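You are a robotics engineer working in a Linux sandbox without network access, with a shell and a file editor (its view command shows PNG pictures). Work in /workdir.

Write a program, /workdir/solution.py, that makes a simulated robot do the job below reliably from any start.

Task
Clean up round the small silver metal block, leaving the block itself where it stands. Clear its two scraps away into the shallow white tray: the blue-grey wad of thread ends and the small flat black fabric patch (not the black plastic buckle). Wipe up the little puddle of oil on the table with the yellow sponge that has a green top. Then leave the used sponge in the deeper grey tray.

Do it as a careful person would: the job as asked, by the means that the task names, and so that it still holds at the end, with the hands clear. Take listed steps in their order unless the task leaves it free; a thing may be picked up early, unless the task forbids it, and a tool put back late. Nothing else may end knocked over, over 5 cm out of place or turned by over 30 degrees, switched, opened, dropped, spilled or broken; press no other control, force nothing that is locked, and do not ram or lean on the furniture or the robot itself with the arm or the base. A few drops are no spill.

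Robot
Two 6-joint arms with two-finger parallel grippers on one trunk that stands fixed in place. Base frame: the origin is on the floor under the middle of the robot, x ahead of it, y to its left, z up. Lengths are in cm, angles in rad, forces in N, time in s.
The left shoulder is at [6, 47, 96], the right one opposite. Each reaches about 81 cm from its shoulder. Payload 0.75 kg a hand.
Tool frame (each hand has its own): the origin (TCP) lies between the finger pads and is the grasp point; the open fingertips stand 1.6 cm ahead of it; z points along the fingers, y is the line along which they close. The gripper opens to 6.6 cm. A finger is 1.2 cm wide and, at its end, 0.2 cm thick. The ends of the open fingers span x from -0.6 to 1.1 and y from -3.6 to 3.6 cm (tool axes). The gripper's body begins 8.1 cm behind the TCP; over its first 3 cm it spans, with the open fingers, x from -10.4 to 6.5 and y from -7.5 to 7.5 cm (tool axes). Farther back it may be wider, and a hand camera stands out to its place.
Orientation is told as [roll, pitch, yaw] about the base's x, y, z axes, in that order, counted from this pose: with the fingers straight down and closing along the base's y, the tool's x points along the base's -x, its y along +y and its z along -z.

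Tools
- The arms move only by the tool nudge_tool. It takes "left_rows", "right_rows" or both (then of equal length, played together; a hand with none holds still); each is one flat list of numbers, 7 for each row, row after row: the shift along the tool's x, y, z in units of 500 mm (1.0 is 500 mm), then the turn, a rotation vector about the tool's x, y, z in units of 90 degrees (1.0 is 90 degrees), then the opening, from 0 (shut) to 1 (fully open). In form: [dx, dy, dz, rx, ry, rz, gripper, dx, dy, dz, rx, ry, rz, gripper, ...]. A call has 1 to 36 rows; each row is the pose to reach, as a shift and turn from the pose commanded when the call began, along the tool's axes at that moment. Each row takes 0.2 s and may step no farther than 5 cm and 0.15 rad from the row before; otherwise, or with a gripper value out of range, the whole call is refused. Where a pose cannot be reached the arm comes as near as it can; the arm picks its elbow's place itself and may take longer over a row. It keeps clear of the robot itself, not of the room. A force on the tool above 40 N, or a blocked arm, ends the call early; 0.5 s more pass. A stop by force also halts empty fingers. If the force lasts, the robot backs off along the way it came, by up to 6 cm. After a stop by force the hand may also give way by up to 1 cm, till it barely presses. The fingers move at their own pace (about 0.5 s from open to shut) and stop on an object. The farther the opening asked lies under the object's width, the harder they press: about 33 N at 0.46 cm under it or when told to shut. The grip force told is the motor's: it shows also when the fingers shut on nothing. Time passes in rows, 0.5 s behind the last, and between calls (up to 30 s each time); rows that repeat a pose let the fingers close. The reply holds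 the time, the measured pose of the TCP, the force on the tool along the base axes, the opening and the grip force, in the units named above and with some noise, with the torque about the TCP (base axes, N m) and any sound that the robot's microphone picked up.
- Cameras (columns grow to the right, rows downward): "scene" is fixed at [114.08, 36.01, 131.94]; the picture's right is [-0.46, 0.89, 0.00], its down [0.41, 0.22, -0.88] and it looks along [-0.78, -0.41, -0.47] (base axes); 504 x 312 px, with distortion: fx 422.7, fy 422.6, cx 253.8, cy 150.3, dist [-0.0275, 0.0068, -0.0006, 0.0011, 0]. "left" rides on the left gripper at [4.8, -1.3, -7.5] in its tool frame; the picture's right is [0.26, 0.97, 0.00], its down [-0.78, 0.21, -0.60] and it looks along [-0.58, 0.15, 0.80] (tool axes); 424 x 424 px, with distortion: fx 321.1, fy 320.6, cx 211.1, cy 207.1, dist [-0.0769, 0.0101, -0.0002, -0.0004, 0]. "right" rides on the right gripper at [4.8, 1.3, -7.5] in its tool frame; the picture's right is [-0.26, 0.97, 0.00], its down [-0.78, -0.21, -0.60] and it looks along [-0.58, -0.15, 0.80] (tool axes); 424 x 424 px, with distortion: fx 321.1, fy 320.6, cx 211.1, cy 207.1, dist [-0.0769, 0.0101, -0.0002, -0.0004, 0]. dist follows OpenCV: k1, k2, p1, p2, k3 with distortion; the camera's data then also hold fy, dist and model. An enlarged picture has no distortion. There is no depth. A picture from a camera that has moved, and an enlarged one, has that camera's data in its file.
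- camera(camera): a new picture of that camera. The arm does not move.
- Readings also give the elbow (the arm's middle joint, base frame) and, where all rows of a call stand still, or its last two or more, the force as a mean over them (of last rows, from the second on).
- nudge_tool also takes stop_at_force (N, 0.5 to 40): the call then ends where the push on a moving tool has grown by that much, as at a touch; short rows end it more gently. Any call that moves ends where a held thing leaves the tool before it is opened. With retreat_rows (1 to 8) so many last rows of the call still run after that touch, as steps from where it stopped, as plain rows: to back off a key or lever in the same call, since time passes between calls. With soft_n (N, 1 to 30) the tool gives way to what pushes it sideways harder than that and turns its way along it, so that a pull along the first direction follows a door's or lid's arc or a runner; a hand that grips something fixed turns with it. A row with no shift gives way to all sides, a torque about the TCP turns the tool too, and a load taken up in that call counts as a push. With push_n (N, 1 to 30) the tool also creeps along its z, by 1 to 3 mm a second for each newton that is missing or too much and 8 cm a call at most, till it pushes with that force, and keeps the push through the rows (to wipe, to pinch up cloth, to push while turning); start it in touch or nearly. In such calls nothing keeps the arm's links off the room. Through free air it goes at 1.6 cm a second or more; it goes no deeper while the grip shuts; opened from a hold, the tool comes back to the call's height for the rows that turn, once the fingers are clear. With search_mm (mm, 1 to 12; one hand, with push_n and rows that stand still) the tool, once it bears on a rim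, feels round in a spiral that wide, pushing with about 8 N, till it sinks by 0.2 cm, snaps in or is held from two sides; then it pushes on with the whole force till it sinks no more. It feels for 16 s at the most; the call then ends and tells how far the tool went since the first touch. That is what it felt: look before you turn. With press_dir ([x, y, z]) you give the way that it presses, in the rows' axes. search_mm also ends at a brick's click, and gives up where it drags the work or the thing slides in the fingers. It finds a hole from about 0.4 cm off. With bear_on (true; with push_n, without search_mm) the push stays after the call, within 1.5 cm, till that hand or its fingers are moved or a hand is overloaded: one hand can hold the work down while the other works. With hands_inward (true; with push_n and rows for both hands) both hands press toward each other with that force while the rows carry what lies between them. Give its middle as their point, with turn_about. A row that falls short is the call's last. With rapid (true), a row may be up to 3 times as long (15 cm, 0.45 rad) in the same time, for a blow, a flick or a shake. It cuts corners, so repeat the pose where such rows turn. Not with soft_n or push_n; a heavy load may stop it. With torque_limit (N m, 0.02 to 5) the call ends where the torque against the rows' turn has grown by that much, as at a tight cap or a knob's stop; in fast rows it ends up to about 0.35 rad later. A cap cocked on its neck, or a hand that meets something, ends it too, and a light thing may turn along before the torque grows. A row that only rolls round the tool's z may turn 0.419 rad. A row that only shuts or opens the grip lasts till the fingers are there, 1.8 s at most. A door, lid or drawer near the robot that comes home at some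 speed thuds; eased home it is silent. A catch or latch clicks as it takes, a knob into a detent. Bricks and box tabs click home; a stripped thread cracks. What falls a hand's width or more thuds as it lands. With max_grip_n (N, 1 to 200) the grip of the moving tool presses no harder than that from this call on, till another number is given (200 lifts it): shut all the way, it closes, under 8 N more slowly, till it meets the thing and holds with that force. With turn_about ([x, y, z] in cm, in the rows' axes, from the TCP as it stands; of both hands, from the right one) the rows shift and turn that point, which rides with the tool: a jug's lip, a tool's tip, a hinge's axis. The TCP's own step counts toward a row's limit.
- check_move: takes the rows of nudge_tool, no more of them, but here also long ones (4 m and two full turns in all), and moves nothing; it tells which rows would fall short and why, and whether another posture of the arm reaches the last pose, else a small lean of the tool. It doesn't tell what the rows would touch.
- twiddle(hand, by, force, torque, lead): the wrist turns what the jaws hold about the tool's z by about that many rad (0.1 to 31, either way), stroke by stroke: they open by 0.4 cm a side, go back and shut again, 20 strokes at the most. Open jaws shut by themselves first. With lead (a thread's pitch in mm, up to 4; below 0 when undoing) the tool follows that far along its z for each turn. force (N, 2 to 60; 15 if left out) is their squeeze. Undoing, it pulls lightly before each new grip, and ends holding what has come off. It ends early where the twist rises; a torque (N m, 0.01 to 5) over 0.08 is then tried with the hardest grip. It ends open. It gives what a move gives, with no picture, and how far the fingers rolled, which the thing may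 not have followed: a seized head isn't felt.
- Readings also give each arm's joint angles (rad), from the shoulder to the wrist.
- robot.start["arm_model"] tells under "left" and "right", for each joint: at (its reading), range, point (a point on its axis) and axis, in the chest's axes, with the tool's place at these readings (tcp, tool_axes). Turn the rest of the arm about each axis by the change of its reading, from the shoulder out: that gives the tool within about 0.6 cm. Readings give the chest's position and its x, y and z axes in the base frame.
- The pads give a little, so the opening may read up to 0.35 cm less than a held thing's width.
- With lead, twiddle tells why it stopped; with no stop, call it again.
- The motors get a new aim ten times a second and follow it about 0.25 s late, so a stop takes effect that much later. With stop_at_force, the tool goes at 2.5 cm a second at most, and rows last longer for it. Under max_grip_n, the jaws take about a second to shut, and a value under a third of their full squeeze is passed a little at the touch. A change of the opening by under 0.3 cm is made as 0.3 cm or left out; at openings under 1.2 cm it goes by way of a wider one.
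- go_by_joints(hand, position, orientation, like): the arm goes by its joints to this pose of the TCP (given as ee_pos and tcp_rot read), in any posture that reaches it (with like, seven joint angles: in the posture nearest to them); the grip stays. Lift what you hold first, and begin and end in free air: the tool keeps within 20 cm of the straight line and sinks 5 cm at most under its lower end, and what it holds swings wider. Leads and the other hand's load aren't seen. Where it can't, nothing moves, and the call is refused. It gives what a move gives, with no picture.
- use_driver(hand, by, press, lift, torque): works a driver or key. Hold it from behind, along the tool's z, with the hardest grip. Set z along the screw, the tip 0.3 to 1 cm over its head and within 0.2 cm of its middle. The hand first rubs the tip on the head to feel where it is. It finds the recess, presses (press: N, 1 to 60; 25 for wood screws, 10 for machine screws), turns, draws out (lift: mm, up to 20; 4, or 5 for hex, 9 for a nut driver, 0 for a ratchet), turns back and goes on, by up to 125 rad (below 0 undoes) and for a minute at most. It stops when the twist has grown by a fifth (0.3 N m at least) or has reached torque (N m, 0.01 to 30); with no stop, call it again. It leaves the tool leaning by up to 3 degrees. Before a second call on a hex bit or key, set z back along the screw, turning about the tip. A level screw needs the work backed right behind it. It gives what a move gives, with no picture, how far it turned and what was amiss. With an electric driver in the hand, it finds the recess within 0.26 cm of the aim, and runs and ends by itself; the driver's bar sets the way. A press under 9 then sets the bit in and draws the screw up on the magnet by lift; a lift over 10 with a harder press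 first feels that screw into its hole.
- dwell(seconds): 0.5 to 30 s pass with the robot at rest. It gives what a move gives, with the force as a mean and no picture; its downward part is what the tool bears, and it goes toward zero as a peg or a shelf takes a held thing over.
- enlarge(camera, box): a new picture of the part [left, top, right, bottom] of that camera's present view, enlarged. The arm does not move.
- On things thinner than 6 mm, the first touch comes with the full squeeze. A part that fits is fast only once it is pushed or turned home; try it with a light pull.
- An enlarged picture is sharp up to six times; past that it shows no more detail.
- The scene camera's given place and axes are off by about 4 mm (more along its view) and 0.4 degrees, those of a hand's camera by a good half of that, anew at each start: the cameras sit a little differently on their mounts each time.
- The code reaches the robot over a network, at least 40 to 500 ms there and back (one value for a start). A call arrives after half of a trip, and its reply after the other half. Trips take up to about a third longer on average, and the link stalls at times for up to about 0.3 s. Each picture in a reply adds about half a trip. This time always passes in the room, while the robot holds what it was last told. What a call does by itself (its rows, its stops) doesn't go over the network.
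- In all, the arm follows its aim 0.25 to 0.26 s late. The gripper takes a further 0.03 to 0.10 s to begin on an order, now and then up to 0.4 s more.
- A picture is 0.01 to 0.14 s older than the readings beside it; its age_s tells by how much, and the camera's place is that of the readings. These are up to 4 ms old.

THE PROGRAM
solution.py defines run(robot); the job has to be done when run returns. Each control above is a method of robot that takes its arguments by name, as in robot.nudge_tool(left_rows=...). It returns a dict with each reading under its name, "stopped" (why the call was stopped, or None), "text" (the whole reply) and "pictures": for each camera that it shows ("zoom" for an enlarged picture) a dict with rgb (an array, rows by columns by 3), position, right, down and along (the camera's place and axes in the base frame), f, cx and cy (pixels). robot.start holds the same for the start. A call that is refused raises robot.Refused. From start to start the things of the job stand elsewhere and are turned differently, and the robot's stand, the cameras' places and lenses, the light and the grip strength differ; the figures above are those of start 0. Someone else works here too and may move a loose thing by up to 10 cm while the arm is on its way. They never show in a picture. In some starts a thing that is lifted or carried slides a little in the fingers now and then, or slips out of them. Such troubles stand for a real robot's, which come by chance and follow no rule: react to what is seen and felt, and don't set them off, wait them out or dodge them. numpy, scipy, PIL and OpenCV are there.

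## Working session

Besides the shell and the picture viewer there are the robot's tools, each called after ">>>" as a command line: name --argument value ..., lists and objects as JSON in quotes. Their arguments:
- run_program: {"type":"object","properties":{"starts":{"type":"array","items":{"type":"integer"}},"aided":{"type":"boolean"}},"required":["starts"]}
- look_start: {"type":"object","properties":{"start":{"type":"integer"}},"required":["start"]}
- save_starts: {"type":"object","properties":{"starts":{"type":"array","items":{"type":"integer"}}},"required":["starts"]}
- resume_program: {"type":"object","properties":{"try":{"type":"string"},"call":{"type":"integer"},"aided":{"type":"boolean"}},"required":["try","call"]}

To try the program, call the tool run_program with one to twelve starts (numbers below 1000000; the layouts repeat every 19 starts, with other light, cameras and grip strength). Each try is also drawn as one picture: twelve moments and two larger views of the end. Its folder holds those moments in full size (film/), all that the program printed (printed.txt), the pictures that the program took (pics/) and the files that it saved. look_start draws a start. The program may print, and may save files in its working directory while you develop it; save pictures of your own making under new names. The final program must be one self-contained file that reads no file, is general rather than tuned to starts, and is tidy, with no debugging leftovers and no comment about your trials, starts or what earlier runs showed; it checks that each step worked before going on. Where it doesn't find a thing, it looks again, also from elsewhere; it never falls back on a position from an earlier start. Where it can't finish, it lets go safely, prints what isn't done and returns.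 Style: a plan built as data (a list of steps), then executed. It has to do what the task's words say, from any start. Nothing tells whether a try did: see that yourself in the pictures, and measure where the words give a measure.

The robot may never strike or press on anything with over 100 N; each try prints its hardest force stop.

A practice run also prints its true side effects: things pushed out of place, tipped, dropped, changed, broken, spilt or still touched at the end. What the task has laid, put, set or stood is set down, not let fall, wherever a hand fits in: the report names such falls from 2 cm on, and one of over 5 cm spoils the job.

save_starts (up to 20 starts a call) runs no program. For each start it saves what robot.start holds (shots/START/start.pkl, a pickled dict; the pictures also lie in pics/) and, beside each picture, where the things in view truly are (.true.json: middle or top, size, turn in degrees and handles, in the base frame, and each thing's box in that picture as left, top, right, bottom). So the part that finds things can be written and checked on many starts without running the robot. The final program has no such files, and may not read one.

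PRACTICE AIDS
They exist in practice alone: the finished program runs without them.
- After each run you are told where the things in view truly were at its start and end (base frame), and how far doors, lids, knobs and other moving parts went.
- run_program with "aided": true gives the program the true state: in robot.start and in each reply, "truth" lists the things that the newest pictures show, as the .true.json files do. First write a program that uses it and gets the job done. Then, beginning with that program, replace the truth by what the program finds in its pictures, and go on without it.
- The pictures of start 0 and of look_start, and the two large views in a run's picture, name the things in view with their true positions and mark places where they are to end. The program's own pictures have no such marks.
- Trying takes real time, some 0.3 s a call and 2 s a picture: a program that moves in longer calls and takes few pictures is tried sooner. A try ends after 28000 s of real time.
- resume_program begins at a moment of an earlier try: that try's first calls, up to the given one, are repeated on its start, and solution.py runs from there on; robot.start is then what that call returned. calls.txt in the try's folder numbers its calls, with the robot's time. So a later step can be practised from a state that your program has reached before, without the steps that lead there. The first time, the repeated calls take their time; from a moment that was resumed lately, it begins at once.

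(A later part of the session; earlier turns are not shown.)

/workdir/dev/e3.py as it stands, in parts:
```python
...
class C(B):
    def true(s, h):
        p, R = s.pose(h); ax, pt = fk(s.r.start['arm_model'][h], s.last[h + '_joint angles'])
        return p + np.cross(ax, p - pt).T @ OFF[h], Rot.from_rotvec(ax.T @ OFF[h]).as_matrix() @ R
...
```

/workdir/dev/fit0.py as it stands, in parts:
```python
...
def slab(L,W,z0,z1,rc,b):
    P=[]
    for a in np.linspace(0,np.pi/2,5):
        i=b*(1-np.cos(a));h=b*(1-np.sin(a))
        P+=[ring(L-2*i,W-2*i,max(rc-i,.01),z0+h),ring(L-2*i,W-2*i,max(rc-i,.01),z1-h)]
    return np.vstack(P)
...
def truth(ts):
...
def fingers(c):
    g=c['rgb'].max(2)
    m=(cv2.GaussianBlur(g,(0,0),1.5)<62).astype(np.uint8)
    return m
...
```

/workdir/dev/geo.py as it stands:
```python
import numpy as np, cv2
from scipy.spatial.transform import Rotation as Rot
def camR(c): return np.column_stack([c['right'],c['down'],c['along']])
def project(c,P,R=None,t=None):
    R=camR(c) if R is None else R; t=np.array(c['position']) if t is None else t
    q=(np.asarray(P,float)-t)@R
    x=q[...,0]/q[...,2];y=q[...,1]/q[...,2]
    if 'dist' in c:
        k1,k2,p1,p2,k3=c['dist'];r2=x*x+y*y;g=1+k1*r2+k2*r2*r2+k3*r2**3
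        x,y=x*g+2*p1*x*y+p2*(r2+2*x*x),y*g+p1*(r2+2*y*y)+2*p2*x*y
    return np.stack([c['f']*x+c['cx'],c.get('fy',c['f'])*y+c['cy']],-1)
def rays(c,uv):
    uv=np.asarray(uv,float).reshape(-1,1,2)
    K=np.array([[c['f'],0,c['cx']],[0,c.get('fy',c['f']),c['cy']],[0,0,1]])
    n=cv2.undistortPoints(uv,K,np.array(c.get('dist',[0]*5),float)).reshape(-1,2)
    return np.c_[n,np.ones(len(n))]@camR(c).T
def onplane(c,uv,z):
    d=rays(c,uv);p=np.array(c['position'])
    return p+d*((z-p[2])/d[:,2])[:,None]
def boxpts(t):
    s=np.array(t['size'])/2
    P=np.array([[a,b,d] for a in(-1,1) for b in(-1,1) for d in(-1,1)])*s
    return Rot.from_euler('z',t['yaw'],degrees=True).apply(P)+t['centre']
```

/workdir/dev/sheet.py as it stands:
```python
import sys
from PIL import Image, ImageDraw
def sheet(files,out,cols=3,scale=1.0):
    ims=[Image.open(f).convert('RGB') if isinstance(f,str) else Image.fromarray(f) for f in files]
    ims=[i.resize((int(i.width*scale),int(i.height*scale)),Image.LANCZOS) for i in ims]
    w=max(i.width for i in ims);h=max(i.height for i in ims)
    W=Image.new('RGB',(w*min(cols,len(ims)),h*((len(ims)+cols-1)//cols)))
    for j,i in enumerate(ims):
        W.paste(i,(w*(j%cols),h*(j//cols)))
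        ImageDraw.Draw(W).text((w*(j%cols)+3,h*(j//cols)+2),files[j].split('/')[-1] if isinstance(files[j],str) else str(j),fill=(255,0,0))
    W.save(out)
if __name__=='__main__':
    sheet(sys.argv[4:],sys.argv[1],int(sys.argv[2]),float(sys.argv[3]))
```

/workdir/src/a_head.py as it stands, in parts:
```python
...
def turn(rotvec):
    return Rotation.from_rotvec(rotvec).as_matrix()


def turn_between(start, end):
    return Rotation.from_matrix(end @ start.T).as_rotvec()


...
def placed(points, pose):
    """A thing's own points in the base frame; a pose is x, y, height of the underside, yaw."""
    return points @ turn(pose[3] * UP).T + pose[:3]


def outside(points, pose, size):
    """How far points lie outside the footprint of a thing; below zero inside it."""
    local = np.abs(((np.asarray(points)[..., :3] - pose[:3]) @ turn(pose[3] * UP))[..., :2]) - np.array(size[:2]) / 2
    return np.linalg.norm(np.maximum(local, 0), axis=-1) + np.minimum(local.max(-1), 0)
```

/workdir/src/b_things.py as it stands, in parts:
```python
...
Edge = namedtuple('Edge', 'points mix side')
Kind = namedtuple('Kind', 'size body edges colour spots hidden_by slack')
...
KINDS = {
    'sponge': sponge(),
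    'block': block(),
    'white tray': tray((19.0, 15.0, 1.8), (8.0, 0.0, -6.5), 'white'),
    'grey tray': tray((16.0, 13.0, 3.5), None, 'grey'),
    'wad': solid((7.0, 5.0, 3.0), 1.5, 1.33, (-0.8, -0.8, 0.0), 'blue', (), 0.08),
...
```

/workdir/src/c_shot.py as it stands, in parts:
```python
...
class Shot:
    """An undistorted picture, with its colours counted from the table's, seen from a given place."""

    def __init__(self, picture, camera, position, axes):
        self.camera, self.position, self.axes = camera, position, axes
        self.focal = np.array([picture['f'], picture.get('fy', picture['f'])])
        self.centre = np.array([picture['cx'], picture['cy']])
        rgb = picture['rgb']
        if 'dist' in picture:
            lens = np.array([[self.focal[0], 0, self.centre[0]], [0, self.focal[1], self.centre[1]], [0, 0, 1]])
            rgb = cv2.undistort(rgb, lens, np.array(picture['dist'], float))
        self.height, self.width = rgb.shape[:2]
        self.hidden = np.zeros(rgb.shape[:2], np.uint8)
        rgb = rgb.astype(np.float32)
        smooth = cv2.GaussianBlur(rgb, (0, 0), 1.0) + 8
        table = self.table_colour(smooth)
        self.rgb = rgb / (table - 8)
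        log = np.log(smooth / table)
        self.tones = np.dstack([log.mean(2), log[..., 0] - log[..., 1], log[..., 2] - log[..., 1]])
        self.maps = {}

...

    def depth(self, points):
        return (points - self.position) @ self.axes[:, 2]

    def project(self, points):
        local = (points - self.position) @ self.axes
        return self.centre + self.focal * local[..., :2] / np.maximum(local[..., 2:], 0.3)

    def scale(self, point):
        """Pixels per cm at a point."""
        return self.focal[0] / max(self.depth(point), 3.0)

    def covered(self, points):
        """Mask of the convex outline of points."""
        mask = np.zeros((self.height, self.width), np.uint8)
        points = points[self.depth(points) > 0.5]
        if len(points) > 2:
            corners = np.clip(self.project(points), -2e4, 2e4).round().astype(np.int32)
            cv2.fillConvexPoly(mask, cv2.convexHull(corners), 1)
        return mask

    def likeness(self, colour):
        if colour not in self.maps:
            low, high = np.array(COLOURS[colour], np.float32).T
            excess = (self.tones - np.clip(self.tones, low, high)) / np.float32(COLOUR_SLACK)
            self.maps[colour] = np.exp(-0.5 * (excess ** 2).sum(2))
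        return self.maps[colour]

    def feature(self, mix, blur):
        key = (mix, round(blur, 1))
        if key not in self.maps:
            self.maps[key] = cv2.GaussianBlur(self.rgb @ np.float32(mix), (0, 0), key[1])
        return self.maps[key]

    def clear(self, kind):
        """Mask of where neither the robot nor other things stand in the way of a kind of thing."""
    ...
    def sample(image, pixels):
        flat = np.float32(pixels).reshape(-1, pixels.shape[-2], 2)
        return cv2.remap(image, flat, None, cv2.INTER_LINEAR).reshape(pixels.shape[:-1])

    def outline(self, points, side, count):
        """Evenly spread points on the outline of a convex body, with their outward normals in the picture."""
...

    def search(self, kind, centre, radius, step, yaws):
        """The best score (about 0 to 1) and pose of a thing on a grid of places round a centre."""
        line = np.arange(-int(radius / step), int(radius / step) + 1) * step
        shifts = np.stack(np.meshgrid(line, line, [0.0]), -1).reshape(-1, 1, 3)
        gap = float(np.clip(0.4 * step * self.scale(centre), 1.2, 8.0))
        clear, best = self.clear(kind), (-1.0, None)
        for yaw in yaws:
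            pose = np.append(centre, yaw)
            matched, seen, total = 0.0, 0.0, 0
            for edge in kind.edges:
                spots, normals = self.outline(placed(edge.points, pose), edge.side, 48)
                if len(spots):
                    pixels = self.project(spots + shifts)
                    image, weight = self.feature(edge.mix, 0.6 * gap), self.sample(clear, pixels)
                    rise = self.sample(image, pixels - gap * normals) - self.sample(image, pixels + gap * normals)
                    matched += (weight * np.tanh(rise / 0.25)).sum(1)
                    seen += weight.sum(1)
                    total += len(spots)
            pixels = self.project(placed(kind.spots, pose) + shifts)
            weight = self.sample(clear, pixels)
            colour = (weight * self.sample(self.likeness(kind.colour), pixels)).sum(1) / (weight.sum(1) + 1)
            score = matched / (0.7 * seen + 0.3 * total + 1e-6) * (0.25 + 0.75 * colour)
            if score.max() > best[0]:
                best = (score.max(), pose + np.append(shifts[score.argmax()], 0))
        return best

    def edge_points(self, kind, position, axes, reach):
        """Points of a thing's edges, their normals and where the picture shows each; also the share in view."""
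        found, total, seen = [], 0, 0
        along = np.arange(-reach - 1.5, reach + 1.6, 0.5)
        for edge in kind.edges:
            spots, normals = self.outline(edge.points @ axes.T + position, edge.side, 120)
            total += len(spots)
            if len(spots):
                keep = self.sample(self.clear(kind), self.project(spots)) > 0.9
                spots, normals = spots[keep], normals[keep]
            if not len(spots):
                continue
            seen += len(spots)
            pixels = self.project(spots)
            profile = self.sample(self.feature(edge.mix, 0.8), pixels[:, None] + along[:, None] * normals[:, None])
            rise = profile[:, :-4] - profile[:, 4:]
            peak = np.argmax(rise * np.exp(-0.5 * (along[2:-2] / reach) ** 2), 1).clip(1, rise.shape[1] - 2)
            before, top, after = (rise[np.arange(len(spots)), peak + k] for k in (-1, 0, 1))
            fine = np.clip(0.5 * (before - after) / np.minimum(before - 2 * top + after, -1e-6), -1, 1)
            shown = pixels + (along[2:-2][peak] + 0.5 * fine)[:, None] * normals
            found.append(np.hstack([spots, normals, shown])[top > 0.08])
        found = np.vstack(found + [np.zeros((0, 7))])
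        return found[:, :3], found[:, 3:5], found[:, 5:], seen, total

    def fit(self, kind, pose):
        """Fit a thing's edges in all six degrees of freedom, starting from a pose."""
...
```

View /workdir/pics/a.png

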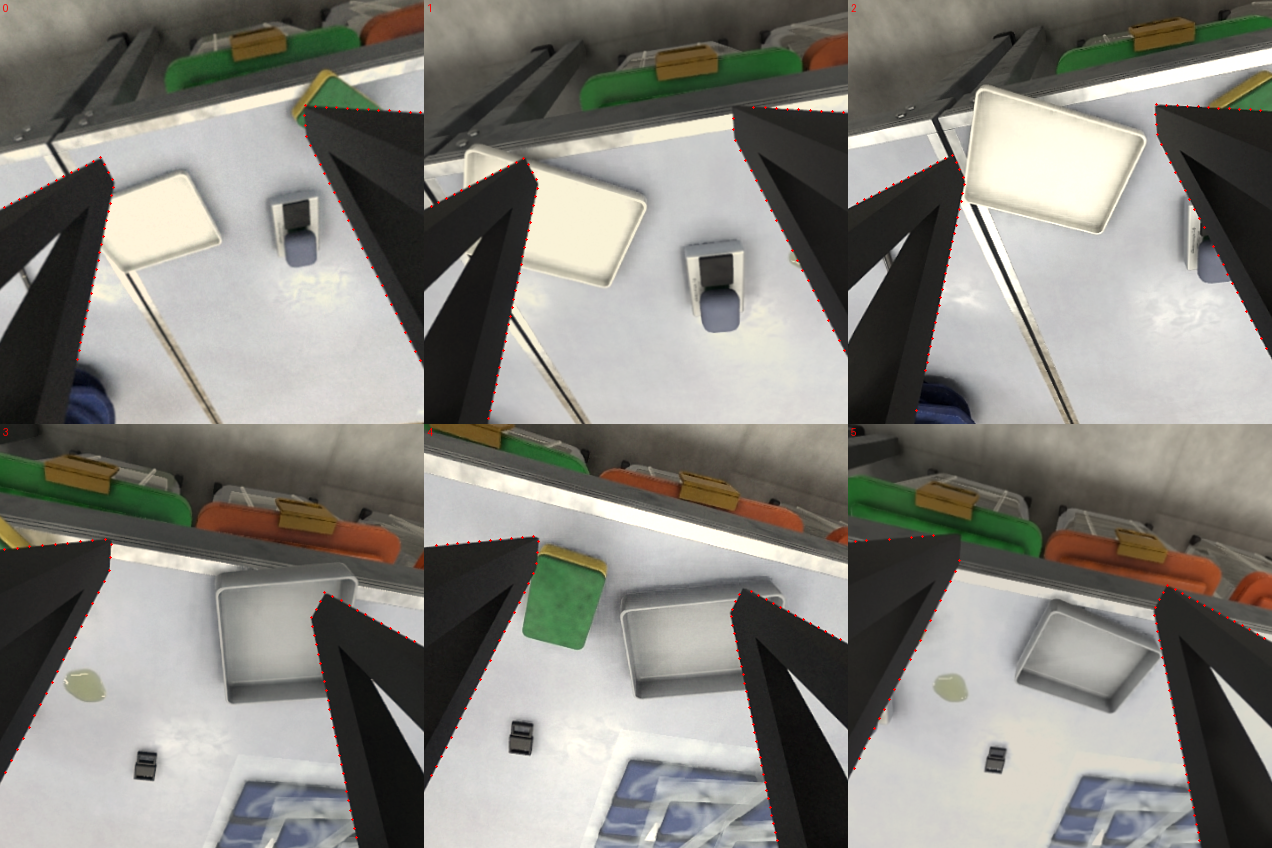

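```bash
cd /workdir && sed -i 's/^P=np.array(.*/P=np.array([(0.91,3.30,1.72),(-0.05,3.26,1.6),(2.38,6.04,-5.17),(-2.24,3.81,-5.0)])/' dev/t15.py && python3 dev/t15.py
```

```text
right [ 0.01  -0.009 -0.014  0.004 -0.001 -0.001] [0.21  0.149 0.221 0.003 0.003 0.004]
left [ 0.014 -0.003  0.021 -0.002 -0.001  0.003] [0.195 0.139 0.211 0.008 0.002 0.022]
[0.038 0.027 0.096 0.011 0.016 0.01 ] [0.728 0.816 0.937 0.988] 0.3125
[[0.9, 3.31, 1.72], [-0.06, 3.26, 1.6], [2.4, 5.97, -5.2], [-2.24, 3.81, -4.99]] 0.08667207962718901
right [ 0.019 -0.01  -0.017  0.003  0.    -0.001] [0.211 0.15  0.221 0.003 0.003 0.004]
left [ 0.022 -0.002  0.016 -0.001  0.     0.002] [0.195 0.139 0.21  0.008 0.002 0.022]
[0.039 0.027 0.095 0.011 0.016 0.01 ] [0.728 0.807 0.938 0.988] 0.3125
[[0.9, 3.31, 1.72], [-0.07, 3.26, 1.6], [2.42, 5.93, -5.22], [-2.24, 3.81, -4.99]] 0.08061440960119917
right [ 0.019 -0.01  -0.016  0.003 -0.    -0.001] [0.21  0.15  0.222 0.003 0.003 0.004]
left [ 0.023 -0.001  0.016 -0.001  0.     0.003] [0.195 0.139 0.21  0.008 0.002 0.022]
[0.038 0.027 0.095 0.011 0.016 0.01 ] [0.723 0.807 0.937 0.988] 0.3125
[[0.9, 3.31, 1.72], [-0.07, 3.26, 1.61], [2.42, 5.91, -5.22], [-2.24, 3.81, -4.99]] 0.08072063227875774
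```

```bash
cd /workdir && python3 - <<'EOF'
import re
s=open('src/c_shot.py').read()
old=s[s.index("    def __init__(self, picture, camera"):s.index("    def depth(self")]
new='''    def __init__(self, picture, camera, position, axes, robot_parts, things):
        self.camera, self.position, self.axes = camera, position, axes
        self.focal = np.array([picture['f'], picture.get('fy', picture['f'])])
        self.centre = np.array([picture['cx'], picture['cy']])
        rgb = picture['rgb']
        if 'dist' in picture:
            lens = np.array([[self.focal[0], 0, self.centre[0]], [0, self.focal[1], self.centre[1]], [0, 0, 1]])
            rgb = cv2.undistort(rgb, lens, np.array(picture['dist'], float))
        self.height, self.width = rgb.shape[:2]
        self.hidden = self.covered(robot_parts)
        rgb = rgb.astype(np.float32)
        smooth = cv2.GaussianBlur(rgb, (0, 0), 1.0) + 8
        table = self.table_colour(smooth, self.hidden | self.covered(things))
        self.rgb = rgb / (table - 8)
        log = np.log(smooth / table)
        self.tones = np.dstack([log.mean(2), log[..., 0] - log[..., 1], log[..., 2] - log[..., 1]])
        self.maps = {}

    def table_colour(self, rgb, taken):
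        """The table is the bluest of the bright things in the work area."""
        area = self.covered([np.array([[x, y, TABLE] for x in np.linspace(*WORK_AREA[0], 30)
                                       for y in np.linspace(*WORK_AREA[1], 60)])]) > taken
        pixels = rgb[area] if area.sum() > 500 else rgb.reshape(-1, 3)
        pixels = pixels[pixels[:, 1] > 0.65 * np.percentile(pixels[:, 1], 90)]
        blueness = pixels[:, 2] / pixels[:, 0]
        return np.median(pixels[blueness >= np.percentile(blueness, 60)], axis=0)

'''
s=s.replace(old,new)
old=s[s.index("    def covered(self"):s.index("    def likeness(self")]
new='''    def covered(self, bodies):
        """Mask of convex bodies, each given by its points."""
        mask = np.zeros((self.height, self.width), np.uint8)
        for points in bodies:
            points = points[self.depth(points) > 0.5]
            if len(points) > 2:
                corners = np.clip(self.project(points), -2e4, 2e4).round().astype(np.int32)
                cv2.fillConvexPoly(mask, cv2.convexHull(corners), 1)
        return mask

'''
s=s.replace(old,new)
old=s[s.index("    def search(self"):s.index("    def edge_points(self")]
new='''    def share_in_view(self, kind, pose):
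        body = placed(kind.body, pose)
        if self.depth(body).min() < 1.0:
            return 0.0
        return self.sample(self.clear(kind), self.project(self.outline(body, 0, 48)[0][None])).sum() / 48

    def colour_share(self, kind, pixels):
        weight = self.sample(self.clear(kind), pixels)
        return (weight * self.sample(self.likeness(kind.colour), pixels)).sum(1) / (weight.sum(1) + 1)

    def search(self, kind, centre, plane, radius, step, yaws):
        """The best score (about 0 to 1) and pose of a thing, on a grid of places in a plane through a centre."""
        line = np.arange(-round(radius / step), round(radius / step) + 1) * step
        shifts = np.stack(np.meshgrid(line, line), -1).reshape(-1, 1, 2) @ plane
        gap = float(np.clip(0.4 * step * self.scale(centre), 1.2, 8.0))
        best = (-1.0, np.append(centre, yaws[0]))
        for yaw in yaws:
            pose = np.append(centre, yaw)
            if self.depth(placed(kind.body, pose)).min() < 2.0:
                continue
            matched, seen, total = 0.0, 0.0, 0
            for edge in kind.edges:
                spots, normals = self.outline(placed(edge.points, pose), edge.side, 48)
                if len(spots):
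                    pixels = self.project(spots + shifts)
                    image, weight = self.feature(edge.mix, 0.6 * gap), self.sample(self.clear(kind), pixels)
                    rise = self.sample(image, pixels - gap * normals) - self.sample(image, pixels + gap * normals)
                    matched += (weight * np.tanh(rise / 0.25)).sum(1)
                    seen += weight.sum(1)
                    total += len(spots)
            spots, normals = self.outline(placed(kind.body, pose), 0, 24)
            within = self.colour_share(kind, self.project(placed(kind.spots, pose) + shifts))
            around = self.colour_share(kind, self.project(spots + shifts) + self.scale(centre) * normals)
            score = matched / (0.7 * seen + 0.3 * total + 1e-6) * (0.25 + 0.75 * within) * (1 - 0.7 * around)
            if score.max() > best[0]:
                best = (score.max(), pose + np.append(shifts[score.argmax()], 0))
        return best

'''
s=s.replace(old,new)
open('src/c_shot.py','w').write(s)

s=open('src/b_things.py').read()
s=s.rstrip('\n')+'''

# The outline of an open finger, and convex parts that wrap the hand, in the tool frame.
FINGER = np.array([(0.9, 3.31, 1.72), (-0.07, 3.26, 1.61), (2.42, 5.91, -5.22), (-2.24, 3.81, -4.99)])
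FINGERS = Kind(None, FINGER, [Edge(FINGER * [1, side, 1], (-0.3, -0.3, -0.3), 0) for side in (1, -1)],
               'black', None, (), 0.03)
FINGER_COVER = np.array([(x, y, 1.9) for x in (-0.25, 1.1) for y in (3.15, 3.6)]
                        + [(x, y, -6.5) for x in (-3.0, 2.8) for y in (3.3, 7.0)])
HAND_COVER = np.array([(x, y, z) for x, y, z in
                       [(4, 8, -7), (4, -8, -7), (-3, 8, -7), (-3, -8, -7), (7, 3, -7), (7, -3, -7),
                        (-11, 3, -9), (-11, -3, -9), (5, 5, -23), (5, -5, -23), (-7, 5, -23), (-7, -5, -23)]], float)


'''
open('src/b_things.py','w').write(s)
EOF
cat > src/d_kin.py <<'EOF'
# ---------------------------------------------------------------- kinematics

SHOULDERS = {'left': np.array([6.0, 47.0, 96.0]), 'right': np.array([6.0, -47.0, 96.0])}
UPPER_ARM, FOREARM, HAND = 30.594, 30.0, 20.0


def about_y(angle):
    c, s = np.cos(angle), np.sin(angle)
    return np.array([[c, 0, s], [0, 1, 0], [-s, 0, c]])


def about_z(angle):
    c, s = np.cos(angle), np.sin(angle)
    return np.array([[c, -s, 0], [s, c, 0], [0, 0, 1]])


def leaning(azimuth, tilt):
    """Tool axes with the fingers closing level and pointing down, but leaning out toward an azimuth."""
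    return about_z(azimuth) @ about_y(np.pi - tilt)


def elbow_and_wrist(hand, joints):
    plane = about_z(joints[0])
    elbow = SHOULDERS[hand] + UPPER_ARM * plane @ about_y(joints[1])[:, 2]
    return elbow, elbow + FOREARM * plane @ about_y(joints[1] + joints[2])[:, 2]


def forward(hand, joints):
    """Tool position and axes for the joints: swing, shoulder, elbow, forearm roll, wrist bend and spin."""
    swing, shoulder, elbow, roll, bend, spin = joints
    axes = about_z(swing) @ about_y(shoulder + elbow) @ about_z(roll) @ about_y(bend) @ about_z(spin)
    return elbow_and_wrist(hand, joints)[1] + HAND * axes[:, 2], axes


def inverse(hand, position, axes):
    """The joints for a tool pose, with the elbow up; a pose out of reach gives a straight arm."""
    wrist = position - HAND * axes[:, 2] - SHOULDERS[hand]
    reach, slope = np.linalg.norm(wrist), np.arctan2(np.hypot(wrist[0], wrist[1]), wrist[2])
    swing = np.arctan2(wrist[1], wrist[0])
    shoulder = slope - np.arccos(min(1, (UPPER_ARM ** 2 + reach ** 2 - FOREARM ** 2) / (2 * UPPER_ARM * reach)))
    forearm = slope + np.arccos(min(1, (FOREARM ** 2 + reach ** 2 - UPPER_ARM ** 2) / (2 * FOREARM * reach)))
    rest = (about_z(swing) @ about_y(forearm)).T @ axes
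    return np.array([swing, shoulder, forearm - shoulder, np.arctan2(rest[1, 2], rest[0, 2]),
                     np.arccos(np.clip(rest[2, 2], -1, 1)), np.arctan2(rest[2, 1], -rest[2, 0])])


def strain(joints):
    """How awkward a posture is: below 1 it is clear of a straight arm, a straight wrist and the joints' ends."""
    _, shoulder, elbow, roll, bend, spin = joints
    return max(0.0, (0.85 - elbow) / 0.5, (elbow - 2.4) / 0.35, (0.65 - bend) / 0.4, (bend - 1.8) / 0.25,
               (abs(roll) - 1.8) / 0.7, (abs(spin) - 2.3) / 0.5, (shoulder - 1.2) / 0.17)


def read_pose(reply, hand):
    axes = Rotation.from_euler('xyz', reply[hand + '_tcp_rot']).as_matrix() @ about_y(np.pi)
    return np.array(reply[hand + '_ee_pos'], float), axes


def picture_pose(picture):
    axes = Rotation.from_matrix(np.column_stack([picture['right'], picture['down'], picture['along']]))
    return np.array(picture['position'], float), axes.as_matrix()


def displaced(pose, error):
    """A position and axes after a shift and a turn."""
    return pose[0] + error[:3], turn(error[3:]) @ pose[1]


EOF
cat > src/e_world.py <<'EOF'
# ---------------------------------------------------------------- what is known

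SCENE_ERROR = np.array([0.5] * 3 + [0.4 * DEG] * 3)
MOUNT_ERROR = np.array([0.22] * 3 + [0.25 * DEG] * 3)
JOINT_ERROR = np.array([1.2, 1.5, 1.8, 2.0, 2.2, 2.5]) * DEG
DRIFT_ERROR = np.array([0.3] * 3 + [0.5 * DEG] * 3)     # what the joints' errors leave unexplained
DRIFT_LENGTH = 60.0                                     # travel over which the drift changes
FIT_ERROR = np.array([0.03] * 3 + [0.3 * DEG] * 3)
SURPRISE = 30.0                                         # squared Mahalanobis distance that is not believed


class World:
    """A Kalman filter over the poses of the things and the errors of the cameras and the arms."""

    def __init__(self, start):
        self.mean, self.covariance, self.slots = np.zeros(0), np.zeros((0, 0)), {}
        self.kinds = dict(KINDS)
        self.lying = set()
        self.held = {}
        self.joints, self.opening = {}, {}
        self.mounts = {'scene': picture_pose(start['pictures']['scene'])}
        self.reset('scene', 0, SCENE_ERROR)
        for hand in SHOULDERS:
            (tool, tool_axes), (lens, lens_axes) = read_pose(start, hand), picture_pose(start['pictures'][hand])
            self.mounts[hand] = (lens - tool) @ tool_axes, tool_axes.T @ lens_axes
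            self.joints[hand] = inverse(hand, tool, tool_axes)
            self.reset(hand + ' mount', 0, MOUNT_ERROR)
            self.reset(hand + ' joints', 0, JOINT_ERROR)
            self.reset(hand + ' drift', 0, DRIFT_ERROR)
        self.note(start)

    def __getitem__(self, name):
        return self.mean[self.slots[name]]

    def reset(self, name, value, spread):
        if name not in self.slots:
            self.slots[name] = len(self.mean) + np.arange(len(spread))
            self.mean = np.pad(self.mean, (0, len(spread)))
            self.covariance = np.pad(self.covariance, (0, len(spread)))
        slots = self.slots[name]
        self.mean[slots] = value
        self.covariance[slots] = self.covariance[:, slots] = 0
        self.loosen(name, spread)

    def loosen(self, name, spread):
        self.covariance[self.slots[name], self.slots[name]] += np.square(spread)

    def lay(self, name, pose, spread, height_spread=0.04):
        """Note that a thing lies about at a pose."""
        self.reset(name, pose, [spread, spread, height_spread, min(0.15 * spread, 0.5)])
        self.lying.add(name)

    def note(self, reply):
        """Take in the readings after a move."""
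        for hand in SHOULDERS:
            before, now = forward(hand, self.joints[hand]), read_pose(reply, hand)
            travel = np.linalg.norm(now[0] - before[0]) + HAND * np.linalg.norm(turn_between(before[1], now[1]))
            kept, slots = np.exp(-travel / DRIFT_LENGTH), self.slots[hand + ' drift']
            self.mean[slots] *= kept
            self.covariance[slots] *= kept
            self.covariance[:, slots] *= kept
            self.loosen(hand + ' drift', DRIFT_ERROR * np.sqrt(1 - kept ** 2))
            self.joints[hand], self.opening[hand] = inverse(hand, *now), reply[hand + '_grip_width']

    def tool(self, hand, joints=None):
        """Where a tool truly is, at the present readings or at others."""
        joints = self.joints[hand] if joints is None else joints
        return displaced(forward(hand, joints + self[hand + ' joints']), self[hand + ' drift'])

    def joints_for(self, hand, position, axes):
        """The readings at which a tool truly has a pose."""
        return inverse(hand, *displaced((position, axes), -self[hand + ' drift'])) - self[hand + ' joints']

    def lens(self, camera):
        if camera == 'scene':
            return displaced(self.mounts[camera], self[camera])
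        (tool, tool_axes), (lens, axes) = self.tool(camera), displaced(self.mounts[camera], self[camera + ' mount'])
        return tool + tool_axes @ lens, tool_axes @ axes

    def body(self, name):
        return placed(self.kinds[name].body, self[name])

    def robot_parts(self, camera):
        """Convex bodies that wrap the arms and what they hold."""
        parts, cube = [], slab(9, 9, -4.5, 4.5, 2, 2)
        for hand in SHOULDERS:
            position, axes = self.tool(hand)
            finger = FINGER_COVER - [0, (OPEN - self.opening[hand]) / 2, 0]
            own = [finger, finger * [1, -1, 1]] + ([self.held[hand]] if hand in self.held else [])
            if hand != camera:
                elbow, wrist = elbow_and_wrist(hand, self.joints[hand])
                parts += [np.vstack([cube + elbow, cube + end]) for end in (wrist, SHOULDERS[hand])]
                own.append(HAND_COVER)
            parts += [points @ axes.T + position for points in own]
        return parts

    def support(self, point, but=None):
        """Height of the surface on which a thing at a point would lie."""
        for name, height in (('block', KINDS['block'].size[2]), ('white tray', TRAY_FLOOR), ('grey tray', TRAY_FLOOR)):
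            if name != but and name in self.lying and outside(point, self[name], KINDS[name].size) < 0:
                return TABLE + height
        return TABLE

    def ground(self, points, margin, but=()):
        """Height of the tallest thing within a margin of each of some points."""
        heights = np.full(points.shape[:-1], TABLE)
        for name in self.lying - set(but):
            pose, size = self[name], self.kinds[name].size
            away = outside(points, pose, size)
            top = np.where(away < -0.6 - margin, TRAY_FLOOR, size[2]) if 'tray' in name else size[2]
            heights = np.where(away < margin, np.maximum(heights, pose[2] + top), heights)
        return heights

    def linearised(self, predict, names):
        value = predict()
        slope = np.zeros((len(value), len(self.mean)))
        for slot in np.concatenate([self.slots[name] for name in names]):
            self.mean[slot] += 1e-5
            slope[:, slot] = (predict() - value) / 1e-5
            self.mean[slot] -= 1e-5
        return value, slope

    def update(self, predict, names, measured, noise):
        """Take in a measurement, unless it is too surprising."""
        prior = self.mean.copy()
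        for _ in range(2):
            value, slope = self.linearised(predict, names)
            news = measured - value - slope @ (prior - self.mean)
            spread = slope @ self.covariance @ slope.T + noise
            gain = np.linalg.solve(spread, slope @ self.covariance).T
            self.mean = prior + gain @ news
        if news @ np.linalg.solve(spread, news) > SURPRISE:
            self.mean = prior
            return False
        self.covariance -= gain @ spread @ gain.T
        return True

    def seeming(self, shot, name, pose):
        """A function that tells how far from a pose a thing should seem in a shot, and the states it rests on."""
        def predict():
            (lens, axes), thing = self.lens(shot.camera), self[name]
            seen = shot.axes @ axes.T
            return np.append(shot.position + seen @ (thing[:3] - lens) - pose[:3],
                             turn_between(about_z(pose[3]), seen @ about_z(thing[3])))
        errors = [''] if shot.camera == 'scene' else [' mount', ' joints', ' drift']
        return predict, [name] + [shot.camera + error for error in errors]

    def doubt(self, shot, name):
        """Covariance of where a thing should seem to be in a shot."""
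        slope = self.linearised(*self.seeming(shot, name, self[name]))[1]
        return slope @ self.covariance @ slope.T

    def observe(self, shot, name, sighting):
        believed = self.update(*self.seeming(shot, name, sighting.pose), sighting.offset,
                               sighting.covariance + np.diag(FIT_ERROR ** 2))
        shot.position, shot.axes = self.lens(shot.camera)
        return believed

    def calibrate_mount(self, hand, picture):
        """Learn how a hand's camera sits from where it sees its own open fingers."""
        shot = Shot(picture, hand, *self.lens(hand), [], [])
        shot.position, shot.axes = self.mounts[hand]
        sighting = shot.fit(FINGERS, np.zeros(4))
        if sighting is None or sighting.quality < 0.6:
            return False

        def predict():
            lens, axes = displaced(self.mounts[hand], self[hand + ' mount'])
            return np.append(shot.position - shot.axes @ axes.T @ lens, turn_between(axes, shot.axes))
        return self.update(predict, [hand + ' mount'], sighting.offset, sighting.covariance)


EOF
cat > src/f_eyes.py <<'EOF'
# ---------------------------------------------------------------- looking

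LEVEL = np.eye(3)[:2]
SCRAPS = ('wad', 'patch')


class Eyes:
    """Takes pictures, finds things in them and keeps the world up to date."""

    def __init__(self, robot, world):
        self.robot, self.world = robot, world

    def shot(self, camera, picture):
        world = self.world
        return Shot(picture, camera, *world.lens(camera), world.robot_parts(camera),
                    [world.body(name) for name in world.lying])

    def take(self, camera):
        return self.shot(camera, self.robot.camera(camera=camera)['pictures'][camera])

    def zoom(self, point, radius):
        """An enlarged picture of the scene round a point."""
        whole = self.shot('scene', self.robot.start['pictures']['scene'])
        size = np.array([whole.width, whole.height])
        half = size * min(0.5, max(radius * whole.scale(point) / whole.width, 0.09))
        middle = np.clip(whole.project(point), half, size - half)
        box = [int(value) for value in np.append(middle - half, middle + half)]
        return self.shot('scene', self.robot.enlarge(camera='scene', box=box)['pictures']['zoom'])

    def match(self, shot, name, score, pose):
        """The sighting that a search's result leads to, if it is a good one."""
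        sighting = shot.fit(self.world.kinds[name], pose) if score > 0.25 else None
        return sighting if sighting and sighting.quality > 0.55 and sighting.seen > 0.3 else None

    def track(self, shot, name):
        """Whether a shot shows a thing about where it is thought to be."""
        world = self.world
        kind, pose = world.kinds[name], world[name]
        if shot.share_in_view(kind, pose) < 0.35:
            return False
        across = np.linalg.svd((pose[:3] - shot.position)[None])[2][1:]
        doubt = world.doubt(shot, name)
        radius = np.clip(3 * np.sqrt(np.linalg.eigvalsh(across @ doubt[:3, :3] @ across.T)[-1]), 1.0, 8.0)
        turns = np.arange(1, 2 + min(int(np.sqrt(doubt[5, 5]) / (2.5 * DEG)), 10)) * 6 * DEG
        yaws = pose[3] + np.concatenate([[0], turns, -turns])
        sighting = self.match(shot, name, *shot.search(kind, pose[:3], across, radius, max(0.25, radius / 14), yaws))
        if sighting is None:
            return False
        world.loosen(name, [0.03, 0.03, 0, 0.2 * DEG])
        if world.observe(shot, name, sighting):
            return True
        world.loosen(name, [1.0, 1.0, 0.05, 10 * DEG])
        return world.observe(shot, name, sighting)

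    def review(self, shot, last=None):
        """The names of the things that a shot shows in their places."""
        names = sorted((name for name in KINDS if name in self.world.lying), key=lambda name: name == last)
        return [name for name in names if self.track(shot, name)]

    def candidates(self, shot, name, centre, radius):
        """Scores and poses of the places round a centre where a shot may show a thing, the best first."""
        world, kind, found = self.world, self.world.kinds[name], []
        tile = 14.0 if shot.camera == 'scene' else 7.0
        line = np.arange(-np.ceil(radius / tile - 0.5), np.ceil(radius / tile - 0.5) + 1) * tile
        yaws = np.arange(0, 180, 15 if kind.size[0] < 9 else 7.5) * DEG
        (near, far), (right, left) = WORK_AREA
        for middle in (np.array([centre[0] + x, centre[1] + y, TABLE]) for x in line for y in line):
            if not (near - 3 < middle[0] < far + 3 and right - 3 < middle[1] < left + 3):
                continue
            if shot.covered([middle + slab(tile, tile, 0, 1, 0.1, 0.1)]).any():
                score, pose = shot.search(kind, middle, LEVEL, tile / 2, 0.7, yaws)
                pose = self.rested(shot, name, pose)
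                if not any(other != name and name not in SCRAPS + ('sponge',) and other not in SCRAPS + ('sponge',)
                           and outside(pose, world[other], KINDS[other].size) < 2 for other in world.lying):
                    found.append((score, pose))
        return sorted(found, key=lambda candidate: -candidate[0])

    def rested(self, shot, name, pose):
        """A pose on the table, moved along the line of sight onto whatever stands in that line."""
        if name in SCRAPS + ('sponge',):
            middle = pose[:3] + self.world.kinds[name].size[2] / 2 * UP
            sight = (shot.position - middle) / (shot.position - middle)[2]
            for height in (KINDS['block'].size[2], TRAY_FLOOR):
                if self.world.support(pose[:3] + height * sight) >= TABLE + height:
                    return pose + np.append(height * sight, 0)
        return pose

    def adopt(self, shot, name, pose):
        """Whether a shot shows a thing near a new pose, which then replaces what was known of it."""
        kind = self.world.kinds[name]
        yaws = pose[3] + np.arange(-15, 16, 5) * DEG
        sighting = self.match(shot, name, *shot.search(kind, pose[:3], LEVEL, 2.0, 0.25, yaws))
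        if sighting is None or sighting.quality < 0.65:
            return False
        self.world.lay(name, sighting.pose, 4.0)
        if not self.world.observe(shot, name, sighting):
            self.world.lying.discard(name)
        return name in self.world.lying

    def find(self, name, shot, centre, radius):
        """Look for a thing round a centre in a whole picture, and make sure of it in a close one."""
        for score, pose in self.candidates(shot, name, centre, radius)[:3]:
            if score > 0.3:
                close = self.zoom(pose[:3], 8 + self.world.kinds[name].size[0] / 2) if shot.camera == 'scene' else shot
                if self.adopt(close, name, pose):
                    return True
        return False


EOF
cat > dev/lib.py <<'EOF'
import sys,json,pickle,time,glob
exec(''.join(open(f).read() for f in sorted(glob.glob('/workdir/src/[a-z]_*.py'))))
from fit0 import truth
from sheet import sheet
np.set_printoptions(precision=2,suppress=True,linewidth=220)
def true_poses(things):
    T=truth(things);T.pop('green',None)
    if 'grey' in T:T['grey'][3]+=np.pi/2
    return {{'white':'white tray','grey':'grey tray'}.get(k,k):v for k,v in T.items()}
def start_truth(i):
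    T=true_poses(sum([json.load(open(f'/workdir/shots/{i}/pics/000_{k}.true.json'))['things'] for k in('scene','left','right')],[]))
    T.setdefault('block',T['wad']-[2.8,0,2.2,0]);T.setdefault('patch',T['wad']-[6.3,0,0,0]);return T
def draw(shot,world,seen=(),text=''):
    im=np.uint8(np.clip(shot.rgb*190,0,255)).copy();im[shot.hidden>0]=im[shot.hidden>0]//2+np.uint8([0,0,60])
    for n in world.lying:
        if shot.depth(world.body(n)).min()<1:continue
        for e in world.kinds[n].edges:
            X,N=shot.outline(placed(e.points,world[n]),e.side,80)
            for u in shot.project(X): cv2.circle(im,tuple(np.clip(u,-999,999).round().astype(int).tolist()),1,(0,255,0) if n in seen else (255,0,0),-1)
    cv2.putText(im,text,(30,14),0,.45,(255,255,0),1)
    return im
EOF
cat > dev/t16.py <<'EOF'
from lib import *
run=sys.argv[1];L=pickle.load(open(f'runs/{run}/log.pkl','rb'));st=L[0][2];T=start_truth(int(run.split('start')[1]))
class R: start=st
w=World(st);e=Eyes(R,w);ims=[]
for h in SHOULDERS: print(h,w.calibrate_mount(h,st['pictures'][h]),w[h+' mount'])
om=Eyes.match;info={}
def match(self,shot,name,score,pose):
    s=shot.fit(self.world.kinds[name],pose) if score>0.1 else None
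    info[name]=f'{name[:5]} {score:.2f}'+(f'/{s.quality:.2f}/{s.seen:.1f}' if s else'');return om(self,shot,name,score,pose)
Eyes.match=match
ou=World.update
def upd(self,predict,names,measured,noise):
    v,sl=self.linearised(predict,names);n=measured-v;c=n@np.linalg.solve(sl@self.covariance@sl.T+noise,n);info[names[0]]=info.get(names[0],'')+f' x{c:.0f}';return ou(self,predict,names,measured,noise)
World.update=upd
s=e.shot('scene',st['pictures']['scene'])
for n in KINDS:
    c=e.candidates(s,n,np.array([60,-2]),48) if n not in SCRAPS else e.candidates(s,n,w['block'],14)
    print(n,c[0],c[1][0],e.adopt(s,n,c[0][1]),info[n],w[n]-T[n] if n in w.lying else '')
for k,(n,kw,o) in enumerate(L):
    if 'left_ee_pos' in o: w.note(o)
    for cam,p in o.get('pictures',{}).items():
        info.clear();t=time.time();s=e.shot('scene' if cam=='zoom' else cam,p);seen=e.review(s)
        print(k,cam,' | '.join(info.values()),'%.1fs'%(time.time()-t));ims.append(draw(s,w,seen,str(k)))
for n in KINDS: print(n,w[n]-T[n],np.sqrt(np.diag(w.covariance))[w.slots[n]])
for h in SHOULDERS: print(h,w[h+' joints']/DEG,w[h+' drift'],w[h+' mount'])
print(w['scene'])
sheet(ims[:30],'pics/a.png',6,.62)
EOF
python3 dev/t16.py 003_start7
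```

```text
left True [ 0.32 -0.01 -0.18  0.    0.   -0.  ]
right True [ 0.15 -0.11  0.13 -0.    0.    0.  ]
sponge (np.float32(0.8193104), array([47.4 , -5.5 , 80.  ,  0.52])) 0.1137802 True spong 0.82/0.99/1.0 x1 [-0.54 -0.29 -0.    3.14]
block (np.float32(0.26506516), array([50.2 , 22.5 , 80.  ,  1.31])) 0.21594256 False block 0.25/0.91/1.0 x140 
white tray (np.float32(0.38671723), array([ 47.4 , -29.3 ,  80.  ,   1.05])) 0.19042274 False white 0.40/0.53/1.0 
grey tray (np.float32(0.32399705), array([48.8 , 21.1 , 80.  ,  1.44])) 0.26015905 True grey  0.31/0.94/1.0 x3 [ 0.23 -0.01  0.    0.01]
wad (np.float32(0.13000615), array([39.  , 10.15, 80.  ,  0.  ])) 0.121929474 False wad 0.13/0.53/1.0 
patch (np.float32(0.273522), array([39.  , 10.15, 80.  ,  1.83])) 0.20691666 False patch 0.28/0.48/1.0 
0 scene spong 0.82/0.99/1.0 x1 | grey  0.32/0.94/1.0 x2 0.1s
0 right  0.0s
0 left grey  0.38/0.63/0.6 x1 0.1s
1 zoom spong 0.82/1.00/1.0 x4 0.1s
2 zoom spong 0.83/1.00/1.0 x1 | grey  0.41/0.99/1.0 x2 0.1s
3 zoom spong 0.84/1.00/1.0 x1 | grey  0.40/1.00/1.0 x1 0.1s
6 right spong 0.61/1.00/0.5 x2 0.1s
9 right spong 0.70/1.00/0.6 x0 0.1s
12 right spong 0.81/1.00/0.8 x2 0.1s
15 right  0.0s
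18 right  0.0s
21 right  0.0s
24 right  0.0s
27 right  0.0s
30 right  0.0s
33 right  0.0s
36 right  0.0s
39 right  0.0s
42 right  0.0s
45 right spong 0.67/1.00/0.5 x1 0.1s
48 right  0.0s
51 left grey  0.31/0.66/0.5 x7 0.1s
54 left spong 0.63/1.00/0.7 x15 0.1s
57 left spong 0.90/1.00/1.0 x1 0.1s
60 left spong 0.84/1.00/1.0 x1 0.1s
63 left spong 0.87/1.00/0.9 x0 0.0s
66 left  0.0s
69 left  0.0s
72 left grey  0.30/1.00/0.8 x3 0.1s
75 left grey  0.47/0.99/0.6 x4 0.1s
sponge [-0.29 -0.16 -0.01  3.13] [0.36 0.33 0.04 0.01]
block [-11.8   31.75   0.     1.31] [4.   4.   0.04 0.5 ]Traceback (most recent call last):
  File "/workdir/dev/t16.py", line 24, in <module>
    for n in KINDS: print(n,w[n]-T[n],np.sqrt(np.diag(w.covariance))[w.slots[n]])
                            ~^^^
  File "<string>", line 443, in __getitem__
KeyError: 'white tray'
```

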